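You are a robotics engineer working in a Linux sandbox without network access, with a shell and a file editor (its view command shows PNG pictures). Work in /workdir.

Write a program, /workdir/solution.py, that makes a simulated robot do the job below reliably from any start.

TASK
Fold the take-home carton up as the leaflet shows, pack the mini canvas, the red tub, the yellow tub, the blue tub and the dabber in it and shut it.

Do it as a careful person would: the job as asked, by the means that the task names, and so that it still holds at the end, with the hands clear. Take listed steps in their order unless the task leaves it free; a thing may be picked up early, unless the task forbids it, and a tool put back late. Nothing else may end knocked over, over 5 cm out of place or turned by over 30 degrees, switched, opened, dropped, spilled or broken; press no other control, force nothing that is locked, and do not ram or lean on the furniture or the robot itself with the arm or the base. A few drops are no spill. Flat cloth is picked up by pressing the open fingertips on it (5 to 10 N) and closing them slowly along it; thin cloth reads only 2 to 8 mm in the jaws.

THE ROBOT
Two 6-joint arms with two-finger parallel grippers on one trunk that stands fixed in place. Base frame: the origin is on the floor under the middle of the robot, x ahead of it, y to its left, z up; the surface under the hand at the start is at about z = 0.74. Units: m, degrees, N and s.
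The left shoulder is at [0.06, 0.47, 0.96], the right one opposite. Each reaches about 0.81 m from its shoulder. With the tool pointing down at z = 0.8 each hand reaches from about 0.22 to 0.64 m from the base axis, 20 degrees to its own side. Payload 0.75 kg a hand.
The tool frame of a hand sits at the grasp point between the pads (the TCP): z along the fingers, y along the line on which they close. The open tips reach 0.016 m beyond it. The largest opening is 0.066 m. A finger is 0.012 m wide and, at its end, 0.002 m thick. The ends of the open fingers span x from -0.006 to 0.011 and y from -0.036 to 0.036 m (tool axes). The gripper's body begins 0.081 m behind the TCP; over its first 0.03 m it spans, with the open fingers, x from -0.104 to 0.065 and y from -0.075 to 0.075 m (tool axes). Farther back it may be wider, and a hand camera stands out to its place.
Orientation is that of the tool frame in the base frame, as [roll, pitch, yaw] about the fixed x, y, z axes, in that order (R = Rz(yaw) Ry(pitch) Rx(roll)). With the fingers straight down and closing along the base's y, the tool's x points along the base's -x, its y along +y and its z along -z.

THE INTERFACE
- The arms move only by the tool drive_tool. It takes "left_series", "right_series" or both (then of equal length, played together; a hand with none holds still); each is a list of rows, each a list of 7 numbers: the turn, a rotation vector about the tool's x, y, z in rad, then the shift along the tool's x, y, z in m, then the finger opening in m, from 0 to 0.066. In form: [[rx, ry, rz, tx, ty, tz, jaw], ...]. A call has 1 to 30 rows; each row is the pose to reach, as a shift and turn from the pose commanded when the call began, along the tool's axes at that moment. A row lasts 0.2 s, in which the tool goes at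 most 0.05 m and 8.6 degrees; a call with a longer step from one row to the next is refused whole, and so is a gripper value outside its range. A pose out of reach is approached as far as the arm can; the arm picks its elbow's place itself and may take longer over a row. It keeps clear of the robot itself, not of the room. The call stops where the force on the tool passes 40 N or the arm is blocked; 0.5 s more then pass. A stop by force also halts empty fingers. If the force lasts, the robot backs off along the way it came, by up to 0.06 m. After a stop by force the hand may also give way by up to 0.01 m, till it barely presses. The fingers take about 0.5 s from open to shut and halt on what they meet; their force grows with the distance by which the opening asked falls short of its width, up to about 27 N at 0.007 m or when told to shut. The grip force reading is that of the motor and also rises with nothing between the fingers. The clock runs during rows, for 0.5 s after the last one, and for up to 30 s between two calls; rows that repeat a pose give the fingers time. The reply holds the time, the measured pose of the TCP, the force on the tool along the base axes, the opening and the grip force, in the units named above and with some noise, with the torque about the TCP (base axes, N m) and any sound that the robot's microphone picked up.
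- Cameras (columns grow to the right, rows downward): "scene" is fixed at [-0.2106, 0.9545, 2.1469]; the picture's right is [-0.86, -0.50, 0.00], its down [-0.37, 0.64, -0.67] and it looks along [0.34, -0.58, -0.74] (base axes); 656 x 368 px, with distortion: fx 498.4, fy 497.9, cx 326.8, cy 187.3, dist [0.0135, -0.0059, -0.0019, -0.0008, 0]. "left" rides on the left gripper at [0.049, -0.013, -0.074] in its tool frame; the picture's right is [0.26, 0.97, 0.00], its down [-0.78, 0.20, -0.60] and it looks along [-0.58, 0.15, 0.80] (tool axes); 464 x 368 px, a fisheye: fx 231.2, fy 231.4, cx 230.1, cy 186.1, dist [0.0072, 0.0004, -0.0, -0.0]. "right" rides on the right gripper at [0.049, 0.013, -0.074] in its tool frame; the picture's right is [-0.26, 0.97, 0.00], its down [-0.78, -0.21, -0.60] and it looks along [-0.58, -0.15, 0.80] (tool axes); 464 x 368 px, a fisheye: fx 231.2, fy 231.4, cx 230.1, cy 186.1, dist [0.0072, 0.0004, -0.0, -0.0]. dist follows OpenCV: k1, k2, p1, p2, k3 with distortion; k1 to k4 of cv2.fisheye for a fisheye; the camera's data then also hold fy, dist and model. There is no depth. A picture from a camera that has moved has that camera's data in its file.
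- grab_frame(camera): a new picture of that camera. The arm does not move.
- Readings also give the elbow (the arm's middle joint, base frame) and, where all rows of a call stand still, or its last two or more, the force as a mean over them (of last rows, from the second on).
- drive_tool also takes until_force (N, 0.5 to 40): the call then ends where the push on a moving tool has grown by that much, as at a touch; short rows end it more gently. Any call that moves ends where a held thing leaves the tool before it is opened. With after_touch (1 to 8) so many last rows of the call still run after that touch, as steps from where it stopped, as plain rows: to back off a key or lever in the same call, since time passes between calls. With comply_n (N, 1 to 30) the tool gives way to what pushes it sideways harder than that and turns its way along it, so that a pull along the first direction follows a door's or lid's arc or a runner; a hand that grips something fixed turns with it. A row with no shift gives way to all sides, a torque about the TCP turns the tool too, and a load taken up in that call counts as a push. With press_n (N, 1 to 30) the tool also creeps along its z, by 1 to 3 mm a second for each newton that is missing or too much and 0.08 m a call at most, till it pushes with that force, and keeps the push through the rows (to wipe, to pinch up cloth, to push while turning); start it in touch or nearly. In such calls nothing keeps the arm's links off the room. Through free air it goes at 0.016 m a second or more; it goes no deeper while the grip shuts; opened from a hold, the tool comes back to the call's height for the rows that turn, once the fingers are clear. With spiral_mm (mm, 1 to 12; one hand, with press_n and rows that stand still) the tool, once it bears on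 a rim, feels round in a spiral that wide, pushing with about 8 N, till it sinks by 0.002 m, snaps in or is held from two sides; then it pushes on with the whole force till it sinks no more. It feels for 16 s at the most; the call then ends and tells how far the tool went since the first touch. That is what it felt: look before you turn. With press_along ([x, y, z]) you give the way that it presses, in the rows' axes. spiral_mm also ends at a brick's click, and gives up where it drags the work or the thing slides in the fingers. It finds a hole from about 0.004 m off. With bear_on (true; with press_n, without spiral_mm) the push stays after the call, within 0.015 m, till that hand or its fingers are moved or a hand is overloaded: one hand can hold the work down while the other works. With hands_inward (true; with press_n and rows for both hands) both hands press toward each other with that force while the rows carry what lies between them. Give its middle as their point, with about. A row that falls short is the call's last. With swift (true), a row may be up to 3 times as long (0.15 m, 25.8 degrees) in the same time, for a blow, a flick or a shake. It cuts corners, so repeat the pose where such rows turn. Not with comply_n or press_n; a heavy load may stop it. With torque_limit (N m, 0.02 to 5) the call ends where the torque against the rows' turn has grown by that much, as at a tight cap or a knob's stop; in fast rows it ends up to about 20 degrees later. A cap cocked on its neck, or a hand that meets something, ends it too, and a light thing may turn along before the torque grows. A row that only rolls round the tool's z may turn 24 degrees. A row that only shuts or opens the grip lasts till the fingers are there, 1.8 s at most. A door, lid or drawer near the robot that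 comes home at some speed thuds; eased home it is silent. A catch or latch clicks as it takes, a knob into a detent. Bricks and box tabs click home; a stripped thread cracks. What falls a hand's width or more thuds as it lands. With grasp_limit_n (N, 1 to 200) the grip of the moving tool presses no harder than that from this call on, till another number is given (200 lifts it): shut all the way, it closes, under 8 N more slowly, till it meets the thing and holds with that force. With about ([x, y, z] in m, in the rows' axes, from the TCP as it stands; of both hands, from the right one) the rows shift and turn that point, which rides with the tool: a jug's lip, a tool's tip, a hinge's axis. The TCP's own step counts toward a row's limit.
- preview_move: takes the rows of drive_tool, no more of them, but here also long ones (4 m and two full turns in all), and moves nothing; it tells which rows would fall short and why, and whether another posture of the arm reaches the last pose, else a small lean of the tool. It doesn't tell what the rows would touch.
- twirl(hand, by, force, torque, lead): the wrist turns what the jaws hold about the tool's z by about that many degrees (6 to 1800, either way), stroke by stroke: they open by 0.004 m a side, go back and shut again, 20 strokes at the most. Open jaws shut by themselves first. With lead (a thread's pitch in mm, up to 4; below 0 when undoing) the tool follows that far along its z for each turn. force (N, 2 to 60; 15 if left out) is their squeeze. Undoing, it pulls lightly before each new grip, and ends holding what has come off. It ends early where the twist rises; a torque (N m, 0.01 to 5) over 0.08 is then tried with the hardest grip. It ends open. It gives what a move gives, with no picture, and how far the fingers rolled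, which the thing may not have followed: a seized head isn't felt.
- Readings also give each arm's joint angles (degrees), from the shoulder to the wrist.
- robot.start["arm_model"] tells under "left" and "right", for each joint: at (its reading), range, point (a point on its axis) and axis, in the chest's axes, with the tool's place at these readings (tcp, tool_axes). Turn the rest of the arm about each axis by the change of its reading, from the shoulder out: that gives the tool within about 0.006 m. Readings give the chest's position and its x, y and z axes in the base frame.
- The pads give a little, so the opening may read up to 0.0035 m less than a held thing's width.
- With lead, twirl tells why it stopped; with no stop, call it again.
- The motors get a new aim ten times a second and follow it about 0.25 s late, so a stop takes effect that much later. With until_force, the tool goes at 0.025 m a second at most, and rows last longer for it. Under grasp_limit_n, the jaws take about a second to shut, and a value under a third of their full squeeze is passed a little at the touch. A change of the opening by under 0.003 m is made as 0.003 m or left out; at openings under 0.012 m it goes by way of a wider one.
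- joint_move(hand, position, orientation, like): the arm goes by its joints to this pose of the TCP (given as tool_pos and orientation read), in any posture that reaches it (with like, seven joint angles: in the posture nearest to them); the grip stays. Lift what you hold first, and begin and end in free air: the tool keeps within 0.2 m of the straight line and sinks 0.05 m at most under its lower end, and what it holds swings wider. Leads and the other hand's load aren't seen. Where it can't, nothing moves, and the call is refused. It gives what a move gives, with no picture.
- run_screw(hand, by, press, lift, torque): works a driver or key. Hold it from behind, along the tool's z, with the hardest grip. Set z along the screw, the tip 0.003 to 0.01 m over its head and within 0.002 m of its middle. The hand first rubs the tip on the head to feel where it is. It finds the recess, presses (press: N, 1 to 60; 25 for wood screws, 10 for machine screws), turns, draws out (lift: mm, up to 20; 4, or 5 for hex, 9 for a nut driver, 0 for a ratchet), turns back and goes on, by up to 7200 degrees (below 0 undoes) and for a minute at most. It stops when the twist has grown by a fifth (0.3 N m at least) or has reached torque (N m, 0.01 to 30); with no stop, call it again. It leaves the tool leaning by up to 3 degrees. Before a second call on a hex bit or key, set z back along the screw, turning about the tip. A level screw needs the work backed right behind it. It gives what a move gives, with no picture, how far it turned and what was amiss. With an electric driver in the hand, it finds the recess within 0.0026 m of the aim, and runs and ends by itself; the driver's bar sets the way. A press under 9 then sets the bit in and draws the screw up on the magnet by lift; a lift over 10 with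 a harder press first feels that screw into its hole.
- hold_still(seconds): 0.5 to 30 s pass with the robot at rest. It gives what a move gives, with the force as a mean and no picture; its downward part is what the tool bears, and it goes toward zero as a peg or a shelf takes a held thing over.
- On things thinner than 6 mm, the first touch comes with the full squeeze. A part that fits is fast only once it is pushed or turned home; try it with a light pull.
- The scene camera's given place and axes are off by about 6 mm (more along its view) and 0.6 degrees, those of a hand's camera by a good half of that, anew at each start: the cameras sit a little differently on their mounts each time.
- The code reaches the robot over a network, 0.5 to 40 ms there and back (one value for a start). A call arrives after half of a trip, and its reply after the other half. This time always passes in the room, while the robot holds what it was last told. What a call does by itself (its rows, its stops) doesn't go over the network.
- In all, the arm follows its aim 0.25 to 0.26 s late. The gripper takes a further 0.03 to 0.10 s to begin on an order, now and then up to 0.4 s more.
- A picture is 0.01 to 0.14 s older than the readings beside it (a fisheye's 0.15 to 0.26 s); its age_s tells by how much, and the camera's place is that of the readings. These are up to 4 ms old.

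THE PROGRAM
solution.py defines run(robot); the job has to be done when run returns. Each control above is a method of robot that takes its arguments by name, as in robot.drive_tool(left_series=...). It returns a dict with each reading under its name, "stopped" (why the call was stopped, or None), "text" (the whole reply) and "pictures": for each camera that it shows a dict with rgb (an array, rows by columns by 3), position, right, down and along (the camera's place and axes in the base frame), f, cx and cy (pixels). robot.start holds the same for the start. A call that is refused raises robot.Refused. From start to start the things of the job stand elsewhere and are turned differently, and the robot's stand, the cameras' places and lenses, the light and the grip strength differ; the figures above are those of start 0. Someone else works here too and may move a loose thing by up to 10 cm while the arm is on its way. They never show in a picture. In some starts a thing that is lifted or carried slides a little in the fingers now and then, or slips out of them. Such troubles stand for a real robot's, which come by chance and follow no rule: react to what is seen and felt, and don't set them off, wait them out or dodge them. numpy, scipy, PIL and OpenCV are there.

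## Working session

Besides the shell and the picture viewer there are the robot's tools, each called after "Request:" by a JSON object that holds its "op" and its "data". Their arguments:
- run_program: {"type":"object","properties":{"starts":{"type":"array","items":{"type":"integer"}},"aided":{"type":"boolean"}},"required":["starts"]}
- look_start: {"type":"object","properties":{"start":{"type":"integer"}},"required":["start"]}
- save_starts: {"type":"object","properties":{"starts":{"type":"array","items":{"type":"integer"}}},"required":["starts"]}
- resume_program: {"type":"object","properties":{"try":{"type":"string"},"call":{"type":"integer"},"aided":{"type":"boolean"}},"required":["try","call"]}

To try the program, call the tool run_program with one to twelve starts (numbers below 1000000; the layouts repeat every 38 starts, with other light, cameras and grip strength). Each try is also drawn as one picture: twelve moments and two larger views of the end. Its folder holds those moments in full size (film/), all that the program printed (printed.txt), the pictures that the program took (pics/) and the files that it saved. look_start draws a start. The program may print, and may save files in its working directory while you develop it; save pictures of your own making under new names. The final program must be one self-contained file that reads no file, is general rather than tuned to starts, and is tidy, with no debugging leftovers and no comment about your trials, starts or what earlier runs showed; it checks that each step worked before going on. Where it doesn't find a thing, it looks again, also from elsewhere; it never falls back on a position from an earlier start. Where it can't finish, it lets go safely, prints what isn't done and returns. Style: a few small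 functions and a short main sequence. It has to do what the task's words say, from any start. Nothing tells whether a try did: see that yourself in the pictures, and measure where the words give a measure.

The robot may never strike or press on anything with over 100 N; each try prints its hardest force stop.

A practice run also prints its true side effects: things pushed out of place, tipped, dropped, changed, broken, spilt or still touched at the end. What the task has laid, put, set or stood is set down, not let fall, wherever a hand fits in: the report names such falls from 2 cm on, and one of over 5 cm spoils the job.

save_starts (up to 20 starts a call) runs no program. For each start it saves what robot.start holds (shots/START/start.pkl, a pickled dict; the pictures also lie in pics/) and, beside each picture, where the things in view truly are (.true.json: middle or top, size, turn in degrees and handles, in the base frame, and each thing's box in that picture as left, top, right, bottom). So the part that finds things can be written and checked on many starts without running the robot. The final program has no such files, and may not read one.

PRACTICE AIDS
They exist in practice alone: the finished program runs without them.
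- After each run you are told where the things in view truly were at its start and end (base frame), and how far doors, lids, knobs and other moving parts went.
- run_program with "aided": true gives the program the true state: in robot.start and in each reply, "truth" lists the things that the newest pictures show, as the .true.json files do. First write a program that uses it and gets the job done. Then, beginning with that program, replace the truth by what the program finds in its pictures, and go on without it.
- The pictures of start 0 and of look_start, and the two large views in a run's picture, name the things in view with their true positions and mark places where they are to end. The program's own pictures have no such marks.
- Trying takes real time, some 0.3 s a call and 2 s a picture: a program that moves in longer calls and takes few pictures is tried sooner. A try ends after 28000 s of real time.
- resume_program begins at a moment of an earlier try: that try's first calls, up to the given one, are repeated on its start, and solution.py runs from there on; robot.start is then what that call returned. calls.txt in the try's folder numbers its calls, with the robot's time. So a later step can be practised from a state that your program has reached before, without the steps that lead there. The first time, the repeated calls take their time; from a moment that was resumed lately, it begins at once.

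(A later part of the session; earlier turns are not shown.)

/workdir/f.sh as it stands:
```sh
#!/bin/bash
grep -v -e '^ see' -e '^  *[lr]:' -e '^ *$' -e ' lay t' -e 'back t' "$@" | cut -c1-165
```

```bash
cd /workdir && cat dev/cam0.py dev/kin0.py dev/track0.py; cat sim/go.py sim/states.py
```

```text
class Cam:
    """A picture with its lens and its place (camera to base)."""
    def __init__(s, pic):
        s.rgb = pic['rgb']; s.fish = pic.get('model') == 'fisheye'
        s.f = np.array([pic['f'], pic.get('fy', pic['f'])]); s.c = np.array([pic['cx'], pic['cy']])
        s.k = np.zeros(5); d = np.asarray(pic.get('dist', []), float); s.k[:len(d)] = d
        R = np.column_stack([pic['right'], pic['down'], pic['along']])
        s.T = pose(Rot.from_matrix(R).as_matrix(), pic['position'])
    def lens(s, q):
        q = np.asarray(q, float); k = s.k
        if s.fish:
            r = np.hypot(q[..., 0], q[..., 1]) + 1e-12; t = np.arctan2(r, q[..., 2]); t2 = t * t
            xy = q[..., :2] * (t * (1 + t2 * (k[0] + t2 * (k[1] + t2 * (k[2] + t2 * k[3])))) / r)[..., None]
        else:
            z = np.maximum(q[..., 2], 1e-3); x, y = q[..., 0] / z, q[..., 1] / z; r2 = np.minimum(x * x + y * y, 3)
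            g = 1 + r2 * (k[0] + r2 * (k[1] + r2 * k[4]))
            xy = np.stack([x * g + 2 * k[2] * x * y + k[3] * (r2 + 2 * x * x), y * g + k[2] * (r2 + 2 * y * y) + 2 * k[3] * x * y], -1)
        return xy * s.f + s.c
    def project(s, p, T=None):
        return s.lens(apply(inv(s.T if T is None else T), p))
    def ray(s, uv):
        xy = (np.asarray(uv, float) - s.c) / s.f; g = xy.copy()
        for _ in range(8):
            if s.fish:
                t = np.linalg.norm(g, axis=-1, keepdims=True) + 1e-12
                q = np.concatenate([g / t * np.sin(t), np.cos(t)], -1)
            else: q = np.concatenate([g, np.ones_like(g[..., :1])], -1)
            g = g + xy - (s.lens(q) - s.c) / s.f
        return q / np.linalg.norm(q, axis=-1, keepdims=True)
    def on_plane(s, uv, z, T=None):
        T = s.T if T is None else T; d = s.ray(uv) @ T[:3, :3].T
        return T[:3, 3] + d * ((z - T[2, 3]) / d[..., 2])[..., None]
SHOULDER = {'left': np.array([0.06, 0.47, 0.96]), 'right': np.array([0.06, -0.47, 0.96])}
UPPER, KINK, FORE, HAND = np.hypot(0.3, 0.06), np.degrees(np.arctan(0.2)), 0.3, 0.1997
X, Y, Z = np.eye(3)
TOOL = np.array([[0, 0, 1], [0, 1, 0], [-1, 0, 0.]])
def joints_of(h, reading):
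    q = np.delete(np.array(reading[h + '_joint angles'], float), 2)
    return q * ([-1, 1, 1, -1, 1, -1] if h == 'left' else 1)
def chain(h, q):
    """Tool pose, and each joint's point and axis."""
    R0 = rot(Z, q[0]); s = SHOULDER[h]
    e = s + R0 @ rot(Y, q[1] + KINK) @ Z * UPPER
    R2 = R0 @ rot(Y, q[1] + q[2] - 90); w = e + R2[:, 0] * FORE
    R3 = R2 @ rot(X, q[3]); R5 = R3 @ rot(Y, q[4]) @ rot(X, q[5])
    return pose(R5 @ TOOL, w + R5[:, 0] * HAND), np.array([s, s, e, w, w, w]), np.array([Z, R0[:, 1], R0[:, 1], R2[:, 0], R3[:, 1], R5[:, 0]])
def solve(h, T, like=None):
    d = T[:3, 3] - HAND * T[:3, 2] - SHOULDER[h]; L = np.linalg.norm(d)
    q0 = np.degrees(np.arctan2(d[1], d[0]))
    bend = np.degrees(np.arccos(np.clip((L * L - UPPER ** 2 - FORE ** 2) / (2 * UPPER * FORE), -1, 1)))
    lean = np.degrees(np.arctan2(np.hypot(d[0], d[1]), d[2]) - np.arctan2(FORE * np.sin(np.radians(bend)), UPPER + FORE * np.cos(np.radians(bend))))
    q1, q2 = lean - KINK, bend + KINK
    M = (rot(Z, q0) @ rot(Y, q1 + q2 - 90)).T @ T[:3, :3] @ TOOL.T
    q4 = np.degrees(np.arccos(np.clip(M[0, 0], -1, 1))); q3 = np.degrees(np.arctan2(M[1, 0], -M[2, 0])); q5 = np.degrees(np.arctan2(M[0, 1], M[0, 2]))
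    q = np.array([q0, q1, q2, q3, q4, q5])
    if like is not None and like[4] < 0: q[3:] = (q3 + 360) % 360 - 180, -q4, (q5 + 360) % 360 - 180
    return q, L
NAMES = list(PANELS)
HINGES = NAMES[1:]
def _lineage(n): return [] if n == 'base' else _lineage(PANELS[n][0]) + [n]
MOVED_BY = np.array([[j in _lineage(n) for j in HINGES] for n in NAMES])
def _edges(step=0.005):
    """Points along the panels' borders: panel, place, outward normal, and the panel creased on there (or -1)."""
    out = []
    for i, n in enumerate(NAMES):
        for o in [PANELS[n][3]] + ([s[::-1] for s in SLOTS] if n == 'base' else []):
            for a, b in zip(o, np.roll(o, -1, 0)):
                L = np.linalg.norm(b - a); m = np.array([(b - a)[1], -(b - a)[0]]) / L; k = round(L / step)
                for t in (np.arange(k) + .5) / max(k, 1):
                    p = a + (b - a) * t
                    near = [j for j, c in enumerate(NAMES) if j != i and inside(PANELS[c][3], (p + 0.0005 * m)[None])[0]]
                    if not near or near[0] > i:
                        out += [(i, (*p, z), (*m, 0), near[0] if near else -1) for z in (0, CARD)]
    return [np.array(c) for c in zip(*out)]
E_PANEL, E_POINT, E_OUT, E_CREASE = _edges()
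def _hull(o):
    v = o[ConvexHull(o).vertices]; d = np.roll(v, -1, 0) - v; m = np.c_[d[:, 1], -d[:, 0]] / np.linalg.norm(d, axis=1)[:, None]
    return m, (m * v).sum(1)
HULLS = [_hull(PANELS[n][3]) for n in NAMES]

def panel_hits(F, eye, points):
    """For each panel, where the line of sight to each point meets it (1 is at the point), or inf."""
    out = np.full((len(NAMES), len(points)), np.inf)
    for i, (m, c) in enumerate(HULLS):
        I = inv(F[i]); e = apply(I, eye); d = apply(I, points) - e
        for z in (0.0003, CARD - 0.0003):
            t = (z - e[2]) / np.where(abs(d[:, 2]) < 1e-9, 1e-9, d[:, 2])
            ok = (((e[:2] + d[:, :2] * t[:, None]) @ m.T - c).max(1) < -0.0003) & (t > 0)
            out[i] = np.minimum(out[i], np.where(ok, t, np.inf))
    return out

def turned(T, w, d):
    return pose(Rot.from_rotvec(w).as_matrix() @ T[:3, :3], T[:3, 3] + d)

class Belief:
    """A Kalman filter over the carton's pose, its crease angles and the errors of both arms."""
    CARTON, ANGLES, ARM = slice(0, 6), slice(6, 20), {'left': slice(20, 29), 'right': slice(29, 38)}
    def __init__(s, C):
        s.C0 = C; s.x = np.zeros(38)
        arm = [*np.radians([.5, .6, .8, 2, 2, 2]), .002, .002, .002]
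        s.P = np.diag(np.array([.002, .002, .05, .015, .015, .0002] + [.003] * 14 + arm * 2) ** 2)
    def carton(s, x=None):
        x = s.x if x is None else x; return turned(s.C0, x[:3], x[3:6])
    def angles(s): return dict(zip(HINGES, np.degrees(s.x[s.ANGLES])))
    def frames(s, x=None):
        x = s.x if x is None else x; F = fold(dict(zip(HINGES, np.degrees(x[s.ANGLES])))); C = s.carton(x)
        return np.array([C @ F[n] for n in NAMES])
    def reset(s, i, value, sd):
        s.x[i] = value; s.P[i, :] = s.P[:, i] = 0; s.P[i, i] = sd ** 2
    def expect(s, name, deg, sd): s.reset(6 + HINGES.index(name), np.radians(deg), np.radians(sd))
    def loosen(s, part, sd): s.P[part, part] += np.diag(np.square(sd))
    def shaken(s, shift, turn, tilt=0.):
        """The carton may have slid, turned and tipped by about this much (m, degrees)."""
        s.C0 = s.carton(); s.x[:6] = 0
        s.loosen(s.CARTON, [*np.radians([tilt, tilt, turn]), shift, shift, np.radians(tilt) * .08])
    def level(s):
        C = s.carton(); s.C0 = pose(rot(Z, np.degrees(np.arctan2(C[1, 0], C[0, 0]))), [*C[:2, 3], TABLE_Z]); s.x[:6] = 0
        for i, sd in ((0, .002), (1, .002), (5, .0002)): s.reset(i, 0, sd)
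    @staticmethod
    def arm_jacobian(h, q):
        T, P, A = chain(h, q)
        return np.block([[A.T, np.zeros((3, 3))], [np.cross(A, T[:3, 3] - P).T, np.eye(3)]])
    def true_tool(s, h, T, q, x=None, sign=1):
        e = sign * s.arm_jacobian(h, q) @ (s.x if x is None else x)[s.ARM[h]]; return turned(T, e[:3], e[3:])

    def sight(s, cam, h, T, q, mount, x):
        """The edges in view: pixel, normal, kind, and the normal shift's derivative by the state."""
        F = s.frames(x); tool = s.true_tool(h, T, q, x); eye = tool @ mount
        R = F[E_PANEL, :3, :3]; top = E_POINT[:, 2] > 0; crease = E_CREASE >= 0
        bend = np.where(crease, x[5 + E_CREASE], 0)
        local = E_POINT - E_OUT * (top * np.tan(np.clip(bend, 0, 2.1) / 2) * CARD / 2)[:, None]
        p = np.einsum('nij,nj->ni', R, local) + F[E_PANEL, :3, 3]; m = np.einsum('nij,nj->ni', R, E_OUT)
        up = R[:, :, 2] * np.where(top, 1, -1)[:, None]; v = eye[:3, 3] - p; far = np.linalg.norm(v, axis=1)
        face, cut = (up * v).sum(1) / far > 0.05, (m * v).sum(1) / far > 0.05
        uv = cam.project(p, eye); H, W = cam.rgb.shape[:2]
        k = np.flatnonzero((face | cut & ~crease) & (uv > 3).all(1) & (uv < [W - 4, H - 4]).all(1) & (p[:, 2] > TABLE_Z - .02))
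        hits = panel_hits(F, eye[:3, 3], p[k]); col = np.arange(len(k))
        hits[E_PANEL[k], col] = np.inf; hits[np.where(crease[k], E_CREASE[k], E_PANEL[k]), col] = np.inf
        first = hits.min(0); keep = first > 1 - 0.0005 / far[k]; k = k[keep]; backed = np.isfinite(first[keep])
        p, uv, face, cut, crease = p[k], uv[k], face[k], cut[k], crease[k]
        D = np.stack([(cam.project(p + 1e-4 * e, eye) - uv) / 1e-4 for e in np.eye(3)], -1)
        t = np.einsum('nij,nj->ni', D, np.cross(up[k], m[k])); size = np.linalg.norm(t, axis=1); t /= size[:, None]
        n = np.c_[t[:, 1], -t[:, 0]]; g = np.einsum('ni,nij->nj', n, D)
        flip = np.sign((g * np.where(face[:, None], m[k], up[k])).sum(1))[:, None]; n, g = n * flip, g * flip
        kind = np.where(crease, np.where(abs(bend[k]) < .45, 3, 2), np.where(face, np.where(cut | ~backed, 0, 2), 1))
        band = np.where(cut, abs((g * up[k]).sum(1)) * CARD, 0)
        J = np.zeros((len(k), 38)); J[:, :3] = np.cross(p - F[0, :3, 3], g); J[:, 3:6] = g
        for j, name in enumerate(HINGES):
            J[:, 6 + j] = MOVED_BY[E_PANEL[k], j] * (np.cross(p - apply(F[j + 1], PANELS[name][1]), g) @ (F[j + 1, :3, :3] @ PANELS[name][2]))
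        J[:, s.ARM[h]] = -np.c_[np.cross(p - tool[:3, 3], g), g] @ s.arm_jacobian(h, q)
        weight = np.clip(size * 0.005 / 4, 0, 1) * np.where((kind == 1) & (band < 2.5), 0, 1) * np.array([1, .5, .5, .25])[kind]
        k2 = weight > 0
        return uv[k2], n[k2], kind[k2], J[k2], weight[k2], E_PANEL[k][k2]

    @staticmethod
    def profiles(grey, blind, uv, n, kind, reach):
        """How strongly the picture shows each edge at each shift along its normal."""
        d = np.arange(-reach - 2, reach + 2.1, 0.5 if reach < 8 else 1.); step = round(1 / (d[1] - d[0]))
        def sample(img, side, border):
            w = (uv[:, None] + n[:, None] * d[None, :, None] + side * n[:, None, ::-1] * [1, -1]).astype(np.float32)
            return cv2.remap(img, w[..., 0], w[..., 1], cv2.INTER_LINEAR, borderValue=border)
        g = sum(sample(grey, a, 0) for a in (-2, 0, 2)) / 3; a = 2 * step; mid = g[:, a:-a]
        fall = g[:, step:-3 * step] - g[:, 3 * step:-step]
        e = np.choose(kind[:, None], [fall, -fall, 1.5 * abs(fall), 3 * (np.minimum(g[:, :-2 * a], g[:, 2 * a:]) - mid)])
        hidden = sample(blind, 0, 1)[:, a:-a] > 0
        return d[a:-a], np.where(hidden, 0, np.clip(e, 0, None)), hidden[:, hidden.shape[1] // 2]

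    def update(s, pic, h, T, q, mount):
        """Fits the model to a hand camera's picture. Returns the share of edges found, for each panel and in all."""
        cam = Cam(pic); view = (cam, h, T, q, mount)
        light = np.percentile(cam.rgb[..., 0], 90)
        blind = cv2.dilate(cv2.morphologyEx((cam.rgb.max(2) < 0.36 * light).astype(np.uint8), cv2.MORPH_OPEN, np.ones((6, 6))), np.ones((7, 7))).astype(np.float32)
        log = np.log(cam.rgb[..., 0].astype(np.float32) + 0.25 * light)
        x = s.x.copy(); info = np.linalg.inv(s.P); P = s.P
        for round_, keep in enumerate((1, .6, .35, .2, .12, .07, .04, 0, 0)):
            uv, n, kind, J, weight, panel = s.sight(*view, x)
            if len(uv) < 15: return {}, 0.
            sd = np.clip(keep * np.sqrt(((J @ s.P) * J).sum(1)), 0, 20) + 0.8
            reach = int(min(40, 2.5 * np.percentile(sd, 90)))
            d, e, hidden = s.profiles(cv2.GaussianBlur(log, (0, 0), 0.6 + reach / 25), blind, uv, n, kind, reach)
            peak = (e >= np.roll(e, 1, 1)) & (e > np.roll(e, -1, 1)); peak[:, [0, -1]] = False
            like = peak * np.clip((e - 0.012) / 0.08, 0, 1) * (1 + e)
            lo, hi = np.roll(e, 1, 1), np.roll(e, -1, 1)
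            at = d + (d[1] - d[0]) * np.clip((hi - lo) / (2 * (2 * e - lo - hi) + 1e-6), -.5, .5)
            dx = np.zeros(38)
            for _ in range(4):
                w = like * np.exp(-0.5 * ((at - (J @ dx)[:, None]) / sd[:, None]) ** 2)
                total = w.sum(1); r = (w * at).sum(1) / (total + 1e-9)
                w = weight * ~hidden * total / (total + 0.15) / (2 * sd) ** 2
                A = J.T @ (J * w[:, None]) + info
                dx = np.linalg.solve(A, J.T @ (w * r) - info @ (x - s.x))
            x += dx
        found = (total > 0.2) * weight * ~hidden; seen = weight * ~hidden * (kind < 2)
        share = {n: ((found * (kind < 2))[panel == i].sum(), seen[panel == i].sum()) for i, n in enumerate(NAMES)}
        s.debug = (uv, n, kind, hidden, total, r)
        s.fit = x, np.linalg.inv(A)
        return share, (found * (kind < 2)).sum() / (seen.sum() + 5)
    def accept(s): s.x, s.P = s.fit[0], (s.fit[1] + s.fit[1].T) / 2
"""python3 sim/go.py file.py ['kw=..'] : runs main() of dev/file in the local model"""
import sys,time as _t; sys.path.insert(0,'/workdir/sim')
from sim import *
from states import *
PARTS=('geo1','cam0','model0','kin0','track0','rig1')
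def load(files,**kw):
    ns={}; fold=kw.pop('fold',None); opts=kw.pop('opts',{})
    s=Sim(**kw)
    if fold: s.setfold(fold); s.wait(.1)
    s.start=s.reply(None); s.start['pictures']={h:s.picture(h) for h in HANDS}; ns['SIM']=s; ns['OPT']=opts
    for f in [*PARTS,'lab1',*files]:
        fn='/workdir/dev/'+f.replace('.py','')+'.py'; exec(compile(open(fn).read(),fn,'exec'),ns)
    class T:
        sleep=staticmethod(s.wait)
    ns['time']=T
    return s,ns
if __name__=='__main__':
    kw=eval('dict(%s)'%(sys.argv[2] if len(sys.argv)>2 else '')); cols=kw.pop('cols',4); t=_t.time()
    s,ns=load(sys.argv[1].split(','),**kw); ns['run'](s)
    if s.frames: s.sheet(cols)
    print('wall',round(_t.time()-t,1),'peak',round(s.peak))
EARS=dict(sideL=75,sideR=75,fearL=98,fearR=98,bearL=98,bearR=98)
```

```bash
cd /workdir && cat sim/sim.py
```

```text
"""Local stand-in for the robot and the carton (development only)."""
import mujoco, numpy as np, cv2, copy, pickle
from scipy.spatial.transform import Rotation as Rot, Slerp
import types
K=types.ModuleType('K')
for f in ('core0','cam0','model0','kin0'): exec(open('/workdir/dev/'+f+'.py').read(),K.__dict__)
pose,inv,apply,rot,HANDS=K.pose,K.inv,K.apply,K.rot,K.HANDS
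S=lambda a:' '.join('%.6g'%x for x in np.ravel(a))
def quat(R): return Rot.from_matrix(R).as_quat()[[3,0,1,2]]
NAME={'sideL':'left side','sideR':'right side','fearL':'left front ear','fearR':'right front ear','bearL':'left back ear','bearR':'right back ear','front':'front wall','top':'wall top','inner':'inner wall','back':'back wall','lid':'lid','flap':'lid flap','wingL':'left lid wing','wingR':'right lid wing'}
LEN={'side':187,'fear':43,'bear':43,'fron':187,'top':180,'inne':180,'back':184,'lid':173,'flap':163,'wing':171}
DEF=dict(mu_f=1.1,mu_t=.7,mu_c=.4,My=.0035,ear=4.3,limit=178,neg=-60,setk=.52,kp=[58,175,150,60,37,10.4],fr=[.2,2.6,1.3,.6,.25,.13],sag=.76,off=0.,edge=.28,C=(.40,-.08,0.),seed=0,items=None,boards=None)
LIM=np.array([[-175,175],[-104,70],[2,178],[-175,175],[-105,126],[-175,175]])
def xml(P):
    A=[];B=[];act=[];eq=[];ex=[]
    for s,n in((1,'p'),(-1,'m')):
        v=[(x,s*y,z) for z,xs,ys in((16,(-1.2,8.6),(0,2.2)),(-60,(-27.5,24.5),(7,33))) for x in xs for y in ys]
        A.append(f'<mesh name="f{n}" vertex="{S(np.array(v)/1000)}"/>')
    for h in HANDS:
        ct,ca=(2,1|4|8) if h=='left' else (4,1|2|8)
        def g(name,body,rgb='.25 .25 .28',mu=.5): return f'<geom name="{h}:{name}" {body} contype="{ct}" conaffinity="{ca}" rgba="{rgb} 1" priority="2" friction="{mu} .002 .0001" mass="0"/>'
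        def box(name,x,y,z,rgb='.3 .3 .33'):
            b=np.array([x,y,z])/1000; return g(name,f'type="box" pos="{S(b.mean(1))}" size="{S(abs(b[:,1]-b[:,0])/2)}"',rgb)
        I=lambda m,p='0 0 0',i=1e-3:f'<inertial pos="{p}" mass="{m}" diaginertia="{i} {i} {i}"/>'
        def J(i,ax): return f'<joint name="{h}{i}" axis="{ax}" damping="{P["kp"][i]*.1}" armature="{[.1,.395,.383,.14,.02,.01][i]}" frictionloss="{P["fr"][i]}" solreffriction=".004 1" solimpfriction=".99 .999 .001"/>'
        col='.45 .2 .2' if h=='right' else '.2 .25 .5'
        fing=''.join(f'<body name="{h}f{n}" gravcomp="1">{I(.05,i=1e-5)}<joint name="{h}f{n}" type="slide" axis="0 {s} 0" range="-.0005 .0331" armature=".2" damping="150"/>{g("finger"+n,f"""type="mesh" mesh="f{n}" """,col,P["mu_f"])}{box("root"+n,(-25,22),(s*7,s*30),(-81,-60))}</body>' for s,n in((1,'p'),(-1,'m')))
        B.append(f'''<body pos="{S(K.SHOULDER[h])}" gravcomp="1">{I(.5)}{J(0,"0 0 1")}
<body gravcomp="1">{I(.8,".02 0 .2",.007)}{J(1,"0 1 0")}{g("upper",'type="capsule" size=".028" fromto="0 0 0 0 0 .3"')}
<body pos=".06 0 .3" gravcomp="1">{I(.3,".1 0 0")}{J(2,"0 1 0")}{g("fore",'type="capsule" size=".028" fromto="0 0 0 .3 0 0"')}
<body pos=".2 0 0" gravcomp="1">{I(.4,".05 0 0")}{J(3,"1 0 0")}
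<body pos=".1 0 0" gravcomp="1">{I(.12,".04 0 0",1e-4)}{J(4,"0 1 0")}
<body gravcomp="1">{I(.6,".1 0 0")}{J(5,"1 0 0")}
<body name="{h}" pos="{K.HAND} 0 0" quat="{S(quat(K.TOOL))}">
{box("rail",(-20,20),(-75,75),(-103,-81))}{box("motor",(-35,15),(-16,16),(-140,-95))}{box("housing",(-104,-45),(-28,28),(-142,-98))}{box("fisheye",(20,65),(-28,28),(-99,-76),".1 .4 .1")}
{g("wrist",'type="capsule" size=".03" fromto="0 0 -.14 0 0 -.2"')}{fing}</body></body></body></body></body></body></body>''')
        act+= [f'<position joint="{h}{i}" kp="{P["kp"][i]}"/>' for i in range(6)]+[f'<position joint="{h}fp" kp="15400" forcelimited="true" forcerange="-54 54"/>']
        eq.append(f'<joint joint1="{h}fp" joint2="{h}fm" solref=".004 1" solimp=".999 .9999 .001"/>')
    def panel(n):
        par,hp,ax,o=K.PANELS[n]
        if n=='inner': polys=[np.array([(-89.7,-151.5),(89.7,-151.5),(86.6,-196.1),(-86.6,-196.1)])/1000]
        else: polys=[o]
        t=f'<body name="{n}" '+(f'pos="{P["C"][0]} {P["C"][1]} .74" quat="{S(quat(rot([0,0,1],P["C"][2])))}"><freejoint name="base"/>' if par is None else
           f'><joint name="{n}" pos="{S(hp)}" axis="{S(ax)}" range="{P["neg"]} {100 if n in("top","inner") and P.get("stiff_top") else P["limit"]}" armature="3e-5" damping=".004" stiffness="1" frictionloss="{.012*LEN[n[:4]]/187}" solreflimit=".004 1" solimplimit=".99 .999 .001"/>')
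        for k,o in enumerate(polys):
            A.append(f'<mesh name="{n}{k}" vertex="{S([(x,y,z) for x,y in o for z in (0,K.CARD)])}"/>')
            t+=f'<geom name="{n}" type="mesh" mesh="{n}{k}" density="170" contype="1" conaffinity="15" rgba=".95 .93 .88 1" friction="{P["mu_c"]} .002 .0001"/>'
        return t+''.join(panel(c) for c,p in K.PANELS.items() if p[0]==n)+'</body>'
    B.append(panel('base'))
    for a,b in(('front','inner'),('base','top')): ex.append(f'<exclude body1="{a}" body2="{b}"/>')
    for name,(x,y,yaw) in (P['items'] or {}).items():
        sh='type="cylinder" size=".018 .01"' if 'tub' in name else 'type="box" size=".035 .025 .008"' if 'canvas' in name else 'type="box" size=".045 .0085 .0085"'
        B.append(f'<body name="{name}" pos="{x} {y} .7565" quat="{S(quat(rot([0,0,1],yaw)))}"><freejoint/><geom name="{name}" {sh} mass=".02" contype="1" conaffinity="15" rgba=".8 .5 .1 1" friction=".5"/></body>')
    W=''.join(f'<geom name="board{k}" type="box" size=".045 .12 .003" pos="{x} {y} .743" quat="{S(quat(rot([0,0,1],yaw)))}" contype="8" conaffinity="7" rgba=".5 .3 .15 1"/>' for k,(x,y,yaw) in enumerate(P['boards'] or []))
    return f'''<mujoco><option timestep=".002" cone="elliptic" impratio="10" integrator="implicitfast" noslip_iterations="0"><flag multiccd="enable"/></option>
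<default><geom solref=".008 1" solimp=".995 .999 .0005" condim="3"/></default><asset>{"".join(A)}</asset><worldbody>
<geom name="table" type="box" pos="{P["edge"]+.5} 0 .72" size=".5 .8 .02" contype="8" conaffinity="7" priority="1" friction="{P["mu_t"]} .002 .0001" rgba=".5 .65 .58 1"/>
<geom name="platform" type="box" pos="0 0 .79" size=".18 .6 .04" contype="8" conaffinity="7" rgba=".35 .35 .35 1"/>{W}
{"".join(B)}</worldbody><contact>{"".join(ex)}</contact><equality>{"".join(eq)}</equality><actuator>{"".join(act)}</actuator></mujoco>'''
class Refused(Exception): pass
class Sim:
    Refused=Refused; is_sim=True
    def __init__(s,**kw):
        s.P=P={**DEF,**kw}; s.m=m=mujoco.MjModel.from_xml_string(xml(P)); s.d=d=mujoco.MjData(m)
        s.rng=np.random.default_rng(P['seed'])
        s.off={h:s.rng.normal(size=6)*[.35,.35,.5,1.2,1.2,1.2]*P['off'] for h in HANDS}
        s.qa={h:m.joint(h+'0').qposadr[0] for h in HANDS}; s.va={h:m.joint(h+'0').dofadr[0] for h in HANDS}; s.ua={'left':0,'right':7}
        s.names=[n for n in K.PANELS if n!='base']; s.ca=np.array([m.joint(n).qposadr[0] for n in s.names]); s.cj=np.array([m.joint(n).id for n in s.names])
        s.My=np.array([P['My']*LEN[n[:4]]/187*(P['ear'] if 'ear' in n else 1) for n in s.names])
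        s.hi=np.full(14,14.); s.rest=np.zeros(14); s.latched=False
        s.cmd={};s.q={};s.jaw={};s.limit={h:27. for h in HANDS}
        for h,p in(('left',[.33,.11,.98]),('right',[.40,-.23,.98])): s.place(h,pose(K.down(),p),.066)
        s.queue=[]; s.hits={}; s.frames=[]; s.watch=None; s.peak=0
        s.crease(); mujoco.mj_forward(m,d); s.wait(.1); s.start=s.reply(None)
    def place(s,h,T,jaw):
        q=K.solve(h,T)[0]; s.cmd[h]=T; s.q[h]=q; s.jaw[h]=jaw; a=s.qa[h]
        s.d.qpos[a:a+6]=s.mj(h,q); s.d.qpos[a+6:a+8]=jaw/2; s.d.ctrl[s.ua[h]:s.ua[h]+7]=[*s.mj(h,q),jaw/2]; s.queue=[]
    def setfold(s,ang):
        for n,a in ang.items():
            i=s.names.index(n); s.d.qpos[s.ca[i]]=np.radians(a); s.rest[i]=a; s.hi[i]=a/.6+14; s.rest[i]=min(a,46) if a==90 else a
        s.crease(); mujoco.mj_forward(s.m,s.d)
    def mj(s,h,q): return np.radians(q+s.off[h]-[0,0,90,0,0,0])
    def joints(s,h): return np.degrees(s.d.qpos[s.qa[h]:s.qa[h]+6])-s.off[h]+[0,0,90,0,0,0]
    def ang(s): return dict(zip(s.names,np.degrees(s.d.qpos[s.ca])))
    def crease(s):
        th=np.degrees(s.d.qpos[s.ca]); k=s.P['setk']
        s.rest=np.maximum(s.rest,np.where(th>s.rest,.6*(th-14),-99)); s.rest=np.minimum(s.rest,np.where(th>0,th+12+.2*th,np.where(th<-14,.6*(th+14),th+14)))
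        stiff=s.My*57.3; rest=s.rest.copy()
        i=[s.names.index(n) for n in('front','top','inner')]
        if not s.latched and abs(th[i[0]]-90)<6 and abs(th[i].sum()-270)<3 and abs(th[i[0]]+th[i[1]]-180)<20: s.latched=True; s.click=True
        if s.latched: rest[i]=90; stiff[i]=[10,3,3]
        s.m.jnt_stiffness[s.cj]=stiff; s.m.qpos_spring[s.ca]=np.radians(rest)
    def body(s,n): b=s.d.body(n); return pose(b.xmat.reshape(3,3),b.xpos)
    def wrench(s,h):
        q=s.joints(h); T,P,A=K.chain(h,q); J=np.vstack([np.cross(A,T[:3,3]-P).T,A.T]); u=s.ua[h]
        tau=s.d.actuator_force[u:u+6]+s.d.qfrc_applied[s.va[h]:s.va[h]+6]*.5-np.array(s.P['kp'])*.1*s.d.qvel[s.va[h]:s.va[h]+6]
        W=np.diag([1,1,1,.02,.02,.02]); Jt=J.T@W
        return -W@np.linalg.solve(Jt.T@Jt+2e-3*np.eye(6),Jt.T@tau)
    def contacts(s):
        out={}; f=np.zeros(6)
        for i,c in enumerate(s.d.contact):
            mujoco.mj_contactForce(s.m,s.d,i,f); a,b=s.m.geom(c.geom1).name,s.m.geom(c.geom2).name
            F=c.frame.reshape(3,3).T@f[:3]
            if ':' in b and ':' not in a: a,b,F=b,a,-F
            out[a,b]=out.get((a,b),0)+F
        return out
    def touch(s):
        R=s.body('base')[:3,:3]
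        return ' '.join(f'{a[0]+a[a.index(":"):] if ":" in a else a}>{b}{(R.T@F).round(0).astype(int).tolist()}'.replace(', ',',').replace('finger','') for (a,b),F in s.contacts().items() if np.linalg.norm(F)>.6 and 'table' not in (a,b) or (':' in a and np.linalg.norm(F)>.6))
    def tick(s):
        """0.02 s"""
        s.queue.append({h:np.r_[s.mj(h,s.q[h]),s.jaw[h]/2-(.004 if s.jaw[h]<=0 else 0)] for h in HANDS})
        if len(s.queue)>7:
            c=s.queue.pop(0)
            for h in HANDS:
                u=s.ua[h]; s.d.ctrl[u:u+7]=c[h]; s.m.actuator_forcerange[u+6]=[-2*s.limit[h]-.1,54]
                s.d.qfrc_applied[s.va[h]+1]=s.P['sag']
        for k in range(2): s.crease(); mujoco.mj_step(s.m,s.d,5)
        s.n=getattr(s,'n',0)+1
        if s.n%5==0:
            for (a,b),F in s.contacts().items():
                if ':' in a and ('finger' not in a or ':' in b or b=='platform'): s.hits[a,b]=max(s.hits.get((a,b),0),round(np.linalg.norm(F),1))
            if s.watch: s.watch(s)
    def wait(s,t):
        for _ in range(round(t/.02)): s.tick()
    def truth(s):
        C=s.body('base'); out=[dict(name='take-home carton',centre=apply(C,[0,0,.0014]).round(3).tolist(),yaw=round(float(np.degrees(np.arctan2(C[1,0],C[0,0])))),tilt=round(float(np.degrees(np.arccos(min(1,C[2,2]))))))]
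        return out+[dict(name='take-home carton '+NAME[n],now=round(float(a),1)) for n,a in s.ang().items()]
    def reply(s,stopped,text=''):
        r=dict(stopped=stopped,text=text,clock=round(s.d.time,2),pictures={},truth=s.truth())
        if getattr(s,'click',False): r['text']+='\nsound: a click'; s.click=False
        for h in HANDS:
            q=s.joints(h); T=K.chain(h,q)[0]; w=s.wrench(h); a=s.qa[h]; qq=q*([-1,1,1,-1,1,-1] if h=='left' else 1)
            r.update({h+'_tool_pos':T[:3,3].round(4).tolist(),h+'_orientation':Rot.from_matrix(T[:3,:3]).as_euler('xyz',degrees=True).round(1).tolist(),h+'_wrist_force':w[:3].round(1).tolist(),h+'_ft_torque':w[3:].round(2).tolist(),
              h+'_finger_gap':round(max(0,s.d.qpos[a+6]+s.d.qpos[a+7]),4),h+'_grasp_force':round(max(0,-s.d.actuator_force[s.ua[h]+6]/2),1),h+'_joint angles':np.insert(qq,2,0).round(1).tolist()})
        return r
    def ik(s,h,T):
        q,L=K.solve(h,T,s.q[h]); bad=(q<LIM[:,0])|(q>LIM[:,1])
        if L>.604: return None,'too far'
        if bad.any(): return None,f'joint {bad.argmax()} at its end {q.round(0)}'
        if abs(q-s.q[h]).max()>25: return None,f'posture {s.q[h].round(0)} {q.round(0)}'
        return q,''
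    def drive_tool(s,left_series=None,right_series=None,until_force=None,grasp_limit_n=None,swift=False,**kw):
        assert not kw,kw
        ser={h:np.array(x) for h,x in(('left',left_series),('right',right_series)) if x is not None}; n=len(next(iter(ser.values())))
        if not 1<=n<=30 or any(len(x)!=n for x in ser.values()): raise Refused('rows')
        path={h:[s.cmd[h]]+[s.cmd[h]@pose(Rot.from_rotvec(r[:3]).as_matrix(),r[3:6]) for r in x] for h,x in ser.items()}
        k=3 if swift else 1
        for h,P in path.items():
            if (ser[h][:,6]<0).any() or (ser[h][:,6]>.066).any(): raise Refused('jaw')
            for a,b in zip(P,P[1:]):
                D=inv(a)@b; rv=np.degrees(Rot.from_matrix(D[:3,:3]).as_rotvec())
                if np.linalg.norm(D[:3,3])>.05*k or np.linalg.norm(rv)>(24 if np.linalg.norm(rv[:2])<.01 else 8.6*k): raise Refused(f'long step {D[:3,3]} {rv}')
            if grasp_limit_n: s.limit[h]=min(27.,grasp_limit_n)
        F0={h:s.wrench(h)[:3] for h in ser}; stopped=None; text=''
        for i in range(n):
            D={h:inv(P[i])@P[i+1] for h,P in path.items()}; steps=10
            if until_force: steps=max(10,int(max(np.linalg.norm(x[:3,3]) for x in D.values())/.025/.02))
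            j0=dict(s.jaw); rv={h:Rot.from_matrix(x[:3,:3]).as_rotvec() for h,x in D.items()}
            for t in np.arange(1,steps+1)/steps:
                for h in ser:
                    T=path[h][i]@pose(Rot.from_rotvec(rv[h]*t).as_matrix(),D[h][:3,3]*t); q,why=s.ik(h,T)
                    if q is None:
                        text=text or f'{h} hand out of reach: row {i+1} {why}'
                        q=s.q[h]+np.clip(np.clip(K.solve(h,T,s.q[h])[0],LIM[:,0],LIM[:,1])-s.q[h],-3,3)
                    s.q[h]=q; s.cmd[h]=T; s.jaw[h]=ser[h][i,6]
                s.tick()
                if s.n%2==0:
                    for h in ser:
                        F=s.wrench(h)[:3]; d=path[h][i+1][:3,3]-path[h][i][:3,3]; s.peak=max(s.peak,np.linalg.norm(F))
                        if np.linalg.norm(F)>40 and np.linalg.norm(F)>np.linalg.norm(F0[h]): stopped='force'
                        if until_force and np.linalg.norm(d)>1e-6 and -(F-F0[h])@d/np.linalg.norm(d)>until_force: stopped='touch'
                if stopped: break
            if stopped: break
            if all(np.allclose(x,np.eye(4),atol=1e-7) for x in D.values()) and any(j0[h]!=s.jaw[h] for h in ser): s.wait(.4)
        if stopped:
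            for h in ser: s.q[h]=s.joints(h); s.cmd[h]=K.chain(h,s.q[h])[0]
        s.wait(.5); return s.reply(stopped,text)
    def hold_still(s,seconds): s.wait(seconds); return s.reply(None)
    def picture(s,h):
        if not hasattr(Sim,'PIC'):
            Sim.PIC=pickle.load(open('/workdir/shots/3/start.pkl','rb'))['pictures']; x,y=np.meshgrid(np.arange(464),np.arange(368))
            Sim.RAY={k:K.Cam(Sim.PIC[k]).ray(np.c_[x.ravel(),y.ravel()]) for k in HANDS}
        sg=1 if h=='left' else -1
        M=pose(Rot.from_matrix(np.array([[.26*sg,.97,0],[-.78,.205*sg,-.6],[-.58,.15*sg,.8]]).T).as_matrix(),[.049,-.013*sg,-.074])
        E=s.body(h)@M; rays=Sim.RAY[h]@E[:3,:3].T; gid,dist,nrm=s.cast(E[:3,3],rays,(h+':fisheye',h+':rail','platform'))
        im=s.m.geom_rgba[gid,:3].copy(); im[gid<0]=.6
        for i in np.unique(gid[gid>=0]):
            n=s.m.geom(i).name; j=np.flatnonzero(gid==i)
            if ':' in n: im[j]=.17
            if n in K.PANELS:
                F=s.body(n); p=apply(inv(F),E[:3,3]+rays[j]*dist[j,None]); im[j[abs(nrm[j]@F[:3,2])<.5]]=[.4,.3,.2]
                if n=='base':
                    for o in K.SLOTS: im[j[K.inside(o,p[:,:2])]]=[.3,.38,.35]
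                else:
                    _,hp,ax,_=K.PANELS[n]; im[j[abs((p-hp)@np.cross(ax,[0,0,1]))<.001]]*=.88
        im=(im*(.6+.38*abs(nrm@K.unit([.3,.2,.9])))[:,None]).reshape(368,464,3)*255
        im=(cv2.GaussianBlur(im,(0,0),.8)+s.rng.normal(size=im.shape)*2).clip(0,255).astype(np.uint8)
        E=K.chain(h,s.joints(h))[0]@M
        return dict(Sim.PIC[h],rgb=im,position=E[:3,3],right=E[:3,0],down=E[:3,1],along=E[:3,2])
    def grab_frame(s,camera): return dict(s.reply(None),pictures={camera:s.picture(camera)})
    def state(s):
        keep={k:copy.deepcopy(v) for k,v in s.__dict__.items() if k not in('m','d','watch','frames')}
        return keep,s.d.qpos.copy(),s.d.qvel.copy(),s.d.ctrl.copy(),s.d.time
    def restore(s,st):
        s.__dict__.update(copy.deepcopy(st[0])); s.d.qpos[:],s.d.qvel[:],s.d.ctrl[:],s.d.time=st[1:]; s.crease(); mujoco.mj_forward(s.m,s.d)
    def hulls(s):
        from scipy.spatial import ConvexHull
        H=[]; ring=np.c_[np.cos(np.arange(12)*np.pi/6),np.sin(np.arange(12)*np.pi/6)]
        for i in range(s.m.ngeom):
            t,z=s.m.geom_type[i],s.m.geom_size[i]
            if t==7: k=s.m.geom_dataid[i]; v=s.m.mesh_vert[s.m.mesh_vertadr[k]:][:s.m.mesh_vertnum[k]]
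            elif t==6: v=np.array([(a,b,c) for a in(-1,1) for b in(-1,1) for c in(-1,1)])*z
            else: v=np.array([(*(r*z[0]*k),e*(z[1]+(z[0]*l if t==3 else 0))) for r in ring for e in(-1,1) for k,l in(((1,0),(.6,.8)) if t==3 else((1,0),))])
            H.append(np.unique(ConvexHull(v).equations.round(6),axis=0))
        return H
    def cast(s,eye,rays,hide=('platform',)):
        if not hasattr(Sim,'H') or len(Sim.H)!=s.m.ngeom: Sim.H=s.hulls()
        n=len(rays); gid=np.full(n,-1); dist=np.full(n,9.); nrm=np.zeros((n,3))
        for i,E in enumerate(Sim.H):
            if any(k in s.m.geom(i).name for k in hide): continue
            c=s.d.geom_xpos[i]-eye; R=s.d.geom_xmat[i].reshape(3,3); b=rays@c
            j=np.flatnonzero(c@c-b*b<s.m.geom_rbound[i]**2); N=E[:,:3]@R.T
            den=rays[j]@N.T; den[den==0]=1e-12; t=(N@c-E[:,3])/den
            tin=np.where(den<0,t,-9); k=tin.argmax(1); tin=tin.max(1); ok=(tin<np.where(den>0,t,9).min(1))&(tin>0)&(tin<dist[j])
            j=j[ok]; gid[j]=i; dist[j]=tin[ok]; nrm[j]=N[k[ok]]
        return gid,dist,nrm
    def view(s,az=200,el=30,at=(0,0,30),width=.5,size=(320,240),tag=''):
        C=s.body('base'); c=C[:3,3]+np.array(at)/1000; d=-rot([0,0,1],az)@rot([0,1,0],-el)@[1,0,0]
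        r=K.unit(np.cross(d,[0,0,1])); dn=np.cross(d,r); W,H=size; D=1.2
        x,y=np.meshgrid(np.arange(W)-W/2,np.arange(H)-H/2); rays=d*D+(x[...,None]*r+y[...,None]*dn)*width/W
        rays=(rays/np.linalg.norm(rays,axis=-1,keepdims=True)).reshape(-1,3)
        gid,dist,nrm=s.cast(c-d*D,rays,('platform','upper'))
        im=(s.m.geom_rgba[gid,:3]*(.55+.3*abs(nrm@K.unit([.3,.5,.8]))+.25*abs(nrm@d))[:,None]).clip(0,1); im[gid<0]=.85
        im=im.reshape(H,W,3); G=gid.reshape(H,W); e=(G!=np.roll(G,1,0))|(G!=np.roll(G,1,1)); im[e]*=.55
        im=np.ascontiguousarray((im[...,::-1]*255).astype(np.uint8)); cv2.putText(im,tag,(3,12),0,.42,(0,0,200),1)
        s.frames.append(im); return im
    def sheet(s,cols=4,fn='/workdir/scratch/a.png'):
        ims=list(s.frames)
        while len(ims)%cols: ims.append(ims[0]*0)
        cv2.imwrite(fn,np.vstack([np.hstack(ims[i:i+cols]) for i in range(0,len(ims),cols)]))
if __name__=='__main__':
    import time; t=time.time(); s=Sim(); print(time.time()-t, s.m.body_subtreemass[s.m.body('base').id]); t=time.time(); s.wait(2); print(time.time()-t)
    print(s.reply(None)); t=time.time(); s.view(width=.9); s.setfold({n:90 for n in s.names if n not in('lid',)}); s.view(az=-60,width=.9); print(time.time()-t); s.wait(1); print(s.ang(),s.touch()); s.view(az=-60); s.sheet(3)
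```

```bash
cd /workdir && ./f.sh runs/028_start8/log.txt | tail -70; ls runs/028_start8 runs/028_start8/film
```

```text
SCOOP sideR lean 8 yaw 6 N3 firm 7.5 F9 g7.5 6.1 7.2 -> 20.3 [0.383, -0.086] -7.0
== mark 52 sideR
 stance sideR left along 40 lean -30 tilt 0 side 1 score 13.9
 stance sideR right along -60 lean 30 tilt -20 side 1 score 8.8
 stance sideR left along 20 lean -42 tilt 0 side 1 score 13.2
  holds 11.0 reads [-8. 11. 23.]
#66 laid t=67.1 | r [62 -55 72] e[-6 -0 -1] F[-0 1 -5] gap 45.0/0 | sideR=68 | [0.385, -0.088, 0.741] -8.0 0
== mark 67 sideR
 stance sideL left along 20 lean 30 tilt -15 side -1 score 10.4
 stance sideL right along -60 lean 0 tilt -7 side 1 score 1.3
 stance sideL left along -20 lean 42 tilt -15 side 1 score 3.4
  holds 14.0 reads [-6.  7. 24.]
   !! 75 right hand out of reach: row 2 (row 2: the arm would meet the robot's body; short by 0.011 m and 0.0 degrees)
SCOOP sideL lean 0 yaw 0 N9 firm 4.9 F8 g2.1 0.0 0.0 -> 1.0 [0.386, -0.094] -7.0
SCOOP sideL lean 0 yaw 6 N9 firm 7.5 F12 g5.7 2.1 0.7 -> 21.2 [0.389, -0.096] -5.0
== mark 96 sideL
 stance sideL left along 40 lean 30 tilt 0 side 1 score 14.0
 stance sideL right along -60 lean -8 tilt 0 side -1 score 1.7
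 stance sideL left along 40 lean 30 tilt 0 side 1 score 12.1
  holds 9.9 reads [-8. 12. 22.]
#110 laid t=118.2 | r [-79 -58 92] e[-5 -4 21] F[5 6 -2] gap 45.0/0 | sideL=68 | [0.393, -0.098, 0.741] -4.0 0
== mark 111 sideL
 stance sideL left along 37.31999999999998 lean 30 tilt 0 side 1 score 14.0
 stance sideL right along -93.3 lean 8 tilt 0 side -1 score 2.5
 stance sideL left along 57.31999999999998 lean 30 tilt 0 side 1 score 13.0
  holds 10.1 reads [-5.  7. 22.]
#122 fearL t=131.1 | r [-89 -122  47] e[8 8 13] F[-3 -7 4] gap 46.7/0 | hold 26 | sideL=81 fearL=60 | [0.394, -0.099, 0.741] -4.0 0
#124 fearL t=132.9 | r [-96 -54 37] e[-5 15 2] F[-3 -7 3] gap 31.5/0 | hold 21 | sideL=67 fearL=153 | [0.395, -0.101, 0.741] -4.0 0
#126 pinch t=134.7 | r [-106 -62  38] e[-6 2 12] F[3 3 1] gap 11.0/14 | hold 20 | fearL=172 | [0.395, -0.101, 0.741] -4.0 0
#129 eared t=136.3 | r [-120 -120  94] e[-9 -1 20] F[3 5 -4] gap 51.2/0 | | [0.395, -0.101, 0.741] -4.0 0
== mark 130 fearL
 stance sideR left along 37.31999999999998 lean -30 tilt 15 side -1 score 12.9
 stance sideR right along -93.3 lean 8 tilt -15 side 1 score 13.5
 stance sideR left along 37.31999999999998 lean -30 tilt 15 side -1 score 12.9
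  holds 12.0 reads [-7.  9. 25.]
#141 fearR t=149.1 | r [93 -117  40] e[-5 6 12] F[7 1 -4] gap 45.0/0 | hold 24 | sideR=76 fearR=65 | [0.398, -0.104, 0.741] -4.0 0
#143 fearR t=150.9 | r [84 -50 38] e[-4 17 6] F[-9 -9 2] gap 36.2/0 | hold 25 | fearR=146 | [0.398, -0.105, 0.741] -4.0 0
#145 pinch t=151.9 | r [87 -54 44] e[-12  2 19] F[-8 -5 1] gap 21.5/1 | hold 25 | sideR=84 fearR=158 | [0.398, -0.105, 0.741] -4.0 0
#148 eared t=153.5 | r [102 -113  90] e[-9 -1 21] F[1 0 -4] gap 50.8/0 | | [0.397, -0.105, 0.741] -4.0 0
== mark 149 fearR
 stance sideL right along -37.31999999999998 lean 0 tilt 0 side -1 score 14.7
 stance sideL left along 93.3 lean 8 tilt -8 side 1 score 2.9
 stance sideL right along -37.31999999999998 lean 0 tilt 15 side -1 score 13.3
  holds 14.0 reads [-0. -1. 10.]
#160 bearL t=167.9 | l [-98 121 37] e[3 -3 5] F[-5 9 2] gap 44.5/0 | hold 9 | sideL=77 bearL=56 | [0.397, -0.104, 0.741] -4.0 0
#162 bearL t=169.7 | l [-102  53  41] e[-11 -15  6] F[-5 10 1] gap 35.5/0 | hold 13 | sideL=63 bearL=152 | [0.397, -0.104, 0.741] -4.0 0
#164 pinch t=170.7 | l [-102  58  27] e[-1 2 1] F[-5 9 3] gap 20.0/0 | hold 12 | sideL=61 bearL=164 | [0.397, -0.103, 0.741] -4.0 0
#167 eared t=172.4 | l [-117 117  73] e[-3 1 2] F[5 -8 -3] gap 50.3/0 | | [0.397, -0.103, 0.741] -4.0 0
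== mark 168 bearL
 stance sideR right along -37.31999999999998 lean 0 tilt 0 side 1 score 14.9
 stance sideR left along 93.3 lean 8 tilt -15 side -1 score -10.6
 stance sideR right along -57.31999999999998 lean 15 tilt 0 side 1 score 12.5
  holds 14.0 reads [-2. -1.  9.]
   !! 174 left hand out of reach: row 4 (row 4: joint 2 at its end (1 is at the shoulder); short by 0.005 m and 1.0 degrees)
#179 bearR t=185.7 | l [-11 120 64] e[-110  -9  35] F[-10 10 -1] gap 47.0/0 | hold 11 | | [0.396, -0.104, 0.741] -4.0 0
#181 bearR t=187.1 | l [-12 103 49] e[-103  30  19] F[-8 9 2] gap 43.0/0 | hold 11 | | [0.396, -0.104, 0.741] -4.0 0
#183 pinch t=189.0 | l [-11 102 46] e[-112  36  21] F[6 -7 -0] gap 11.2/0 | hold 10 | | [0.396, -0.104, 0.741] -4.0 0
#186 eared t=190.6 | l [-5 162 94] e[-116  43  26] F[-1 -0 -4] gap 51.5/0 | | [0.396, -0.104, 0.741] -4.0 0
Traceback (most recent call last):
  File "solution.py", line 500, in run
    try: main(g)
         ~~~~^^^
  File "solution.py", line 759, in main
    if A(n)<60: fold_ear(g,n,hand); need(n,70)
                                    ~~~~^^^^^^
  File "solution.py", line 747, in need
    g.aid(); assert A(n)>lo,(n,A(n)); mark(g,n)
                    ^^^^^^^
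AssertionError: ('bearR', np.float64(-1.2))
== mark 187 end
runs/028_start8:
calls.txt
film
film.png
log.pkl
log.txt
pics
printed.txt
solution.py
states.pkl

runs/028_start8/film:
00_0s.png
01_17s.png
02_28s.png
03_45s.png
04_65s.png
05_79s.png
06_97s.png
07_111s.png
08_131s.png
09_155s.png
10_173s.png
11_192s.png
```

View /workdir/runs/028_start8/film/11_192s.png

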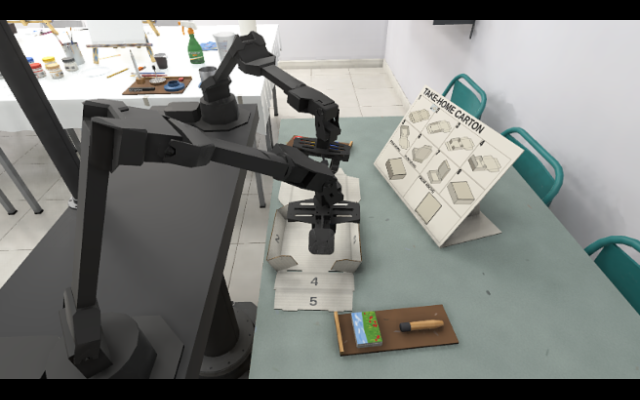

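```bash
cd /workdir && cat scratch/lv.py scratch/zoom.py; cat dev/act3.py | sed -n '/def lid_point/,$p'; ls scratch | head -100
```

```text
#!/usr/bin/env python3
import sys,cv2,numpy as np,pickle,glob
# usage: lv.py run scale cols tags...
run,sc,cols=sys.argv[1],float(sys.argv[2]),int(sys.argv[3])
run=sorted(glob.glob(f'/workdir/runs/{run}*'))[-1]
L=pickle.load(open(run+'/log.pkl','rb'))
tags=sys.argv[4:]
ims=[]
for i,e in enumerate(L):
    if tags and e['tag'] not in tags and str(i) not in tags: continue
    im=e['pic']['rgb'][:,:,::-1].copy()
    if e['cam']!='scene': im=cv2.rotate(im,cv2.ROTATE_180)
    im=cv2.resize(im,None,fx=sc,fy=sc,interpolation=cv2.INTER_CUBIC if sc>=1 else cv2.INTER_AREA)
    cv2.putText(im,f"{i} {e['cam']} {e['tag']}",(4,14),0,0.5,(0,255,255),1)
    ims.append(im)
H=max(i.shape[0] for i in ims);W=max(i.shape[1] for i in ims)
ims=[np.pad(i,((0,H-i.shape[0]),(0,W-i.shape[1]),(0,0))) for i in ims]
while len(ims)%cols: ims.append(np.zeros((H,W,3),np.uint8))
cv2.imwrite('/workdir/scratch/a.png',np.vstack([np.hstack(ims[i:i+cols]) for i in range(0,len(ims),cols)]))
import sys,cv2,numpy as np,pickle,glob
# zoom.py run x0 y0 w h scale cols idx...
run=sorted(glob.glob(f'/workdir/runs/{sys.argv[1]}*'))[-1]; x,y,w,h,sc,cols=map(int,sys.argv[2:8])
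L=pickle.load(open(run+'/log.pkl','rb')); ims=[]
for i in map(int,sys.argv[8:]):
    e=L[i]; im=e['pic']['rgb'][:,:,::-1]
    if e['cam']!='scene': im=cv2.rotate(im,cv2.ROTATE_180)
    im=cv2.resize(im[y:y+h,x:x+w],None,fx=sc,fy=sc,interpolation=cv2.INTER_CUBIC); cv2.putText(im,f"{i} {e['tag']}",(4,14),0,0.5,(0,255,255),1); ims.append(im)
while len(ims)%cols: ims.append(ims[0]*0)
cv2.imwrite('/workdir/scratch/a.png',np.vstack([np.hstack(ims[i:i+cols]) for i in range(0,len(ims),cols)]))
def lid_point(back, lid, along, off):
    """In the back crease's stance: a place along the lid, off its outer face."""
    p = 48 * np.exp(1j * np.radians(back)) + (along - 1j * (off + 1.4)) * np.exp(1j * np.radians(back + lid)); return p.real, p.imag - 1.4

def lift_lid(rig, holder, top=48):
    """Takes the flap and lifts the lid off the table, far enough to leave room for a finger."""
    def path(st):
        flap = rig.belief.angles()['flap']
        def at(back, gap, jaw=None, clear=0):
            x, z = lid_point(back, back * .15, 183.2 + (18 + clear) * cosd(flap), -1.4 - (18 + clear) * sind(flap))
            tilt = flap - 90 - 15 + back * .75
            return st.row(1, x + gap / 2 * cosd(tilt), z + gap / 2 * sind(tilt), gap, tilt, jaw=jaw)
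        return [at(0, 30)], [at(0, 2, 0)] * 2 + [at(b, 2, 0) for b in [*np.linspace(0, top, 8)[1:], top * .75, top * .5, top * .3]] + [at(top * .3, 30), at(top * .3, 30, clear=40)]
    st = choose(rig, 'back', lambda s: sum(path(s), []), [other(holder.hand)], [-45, -20], leans=(-18, -8, 0, 8, 18), beside=holder.poses())
    st.approach(path(st)[0][0]); st.look('lid'); first, rows = path(st); st.enter(first[0])
    holder.work(rows, tag='lift', grasp_limit_n=8); st.look('lifted')
    rig.state('lifted', st.hand) #dev
a.png
armfit.py
armfit2.py
b.png
bundle.py
edge.py
fing.py
fing2.py
flatfit.py
geo.py
l.png
lay.py
lib.py
lv.py
m.png
meanblank.npy
r.png
rect.py
t.py
top.py
v.py
w.py
zoom.py
```

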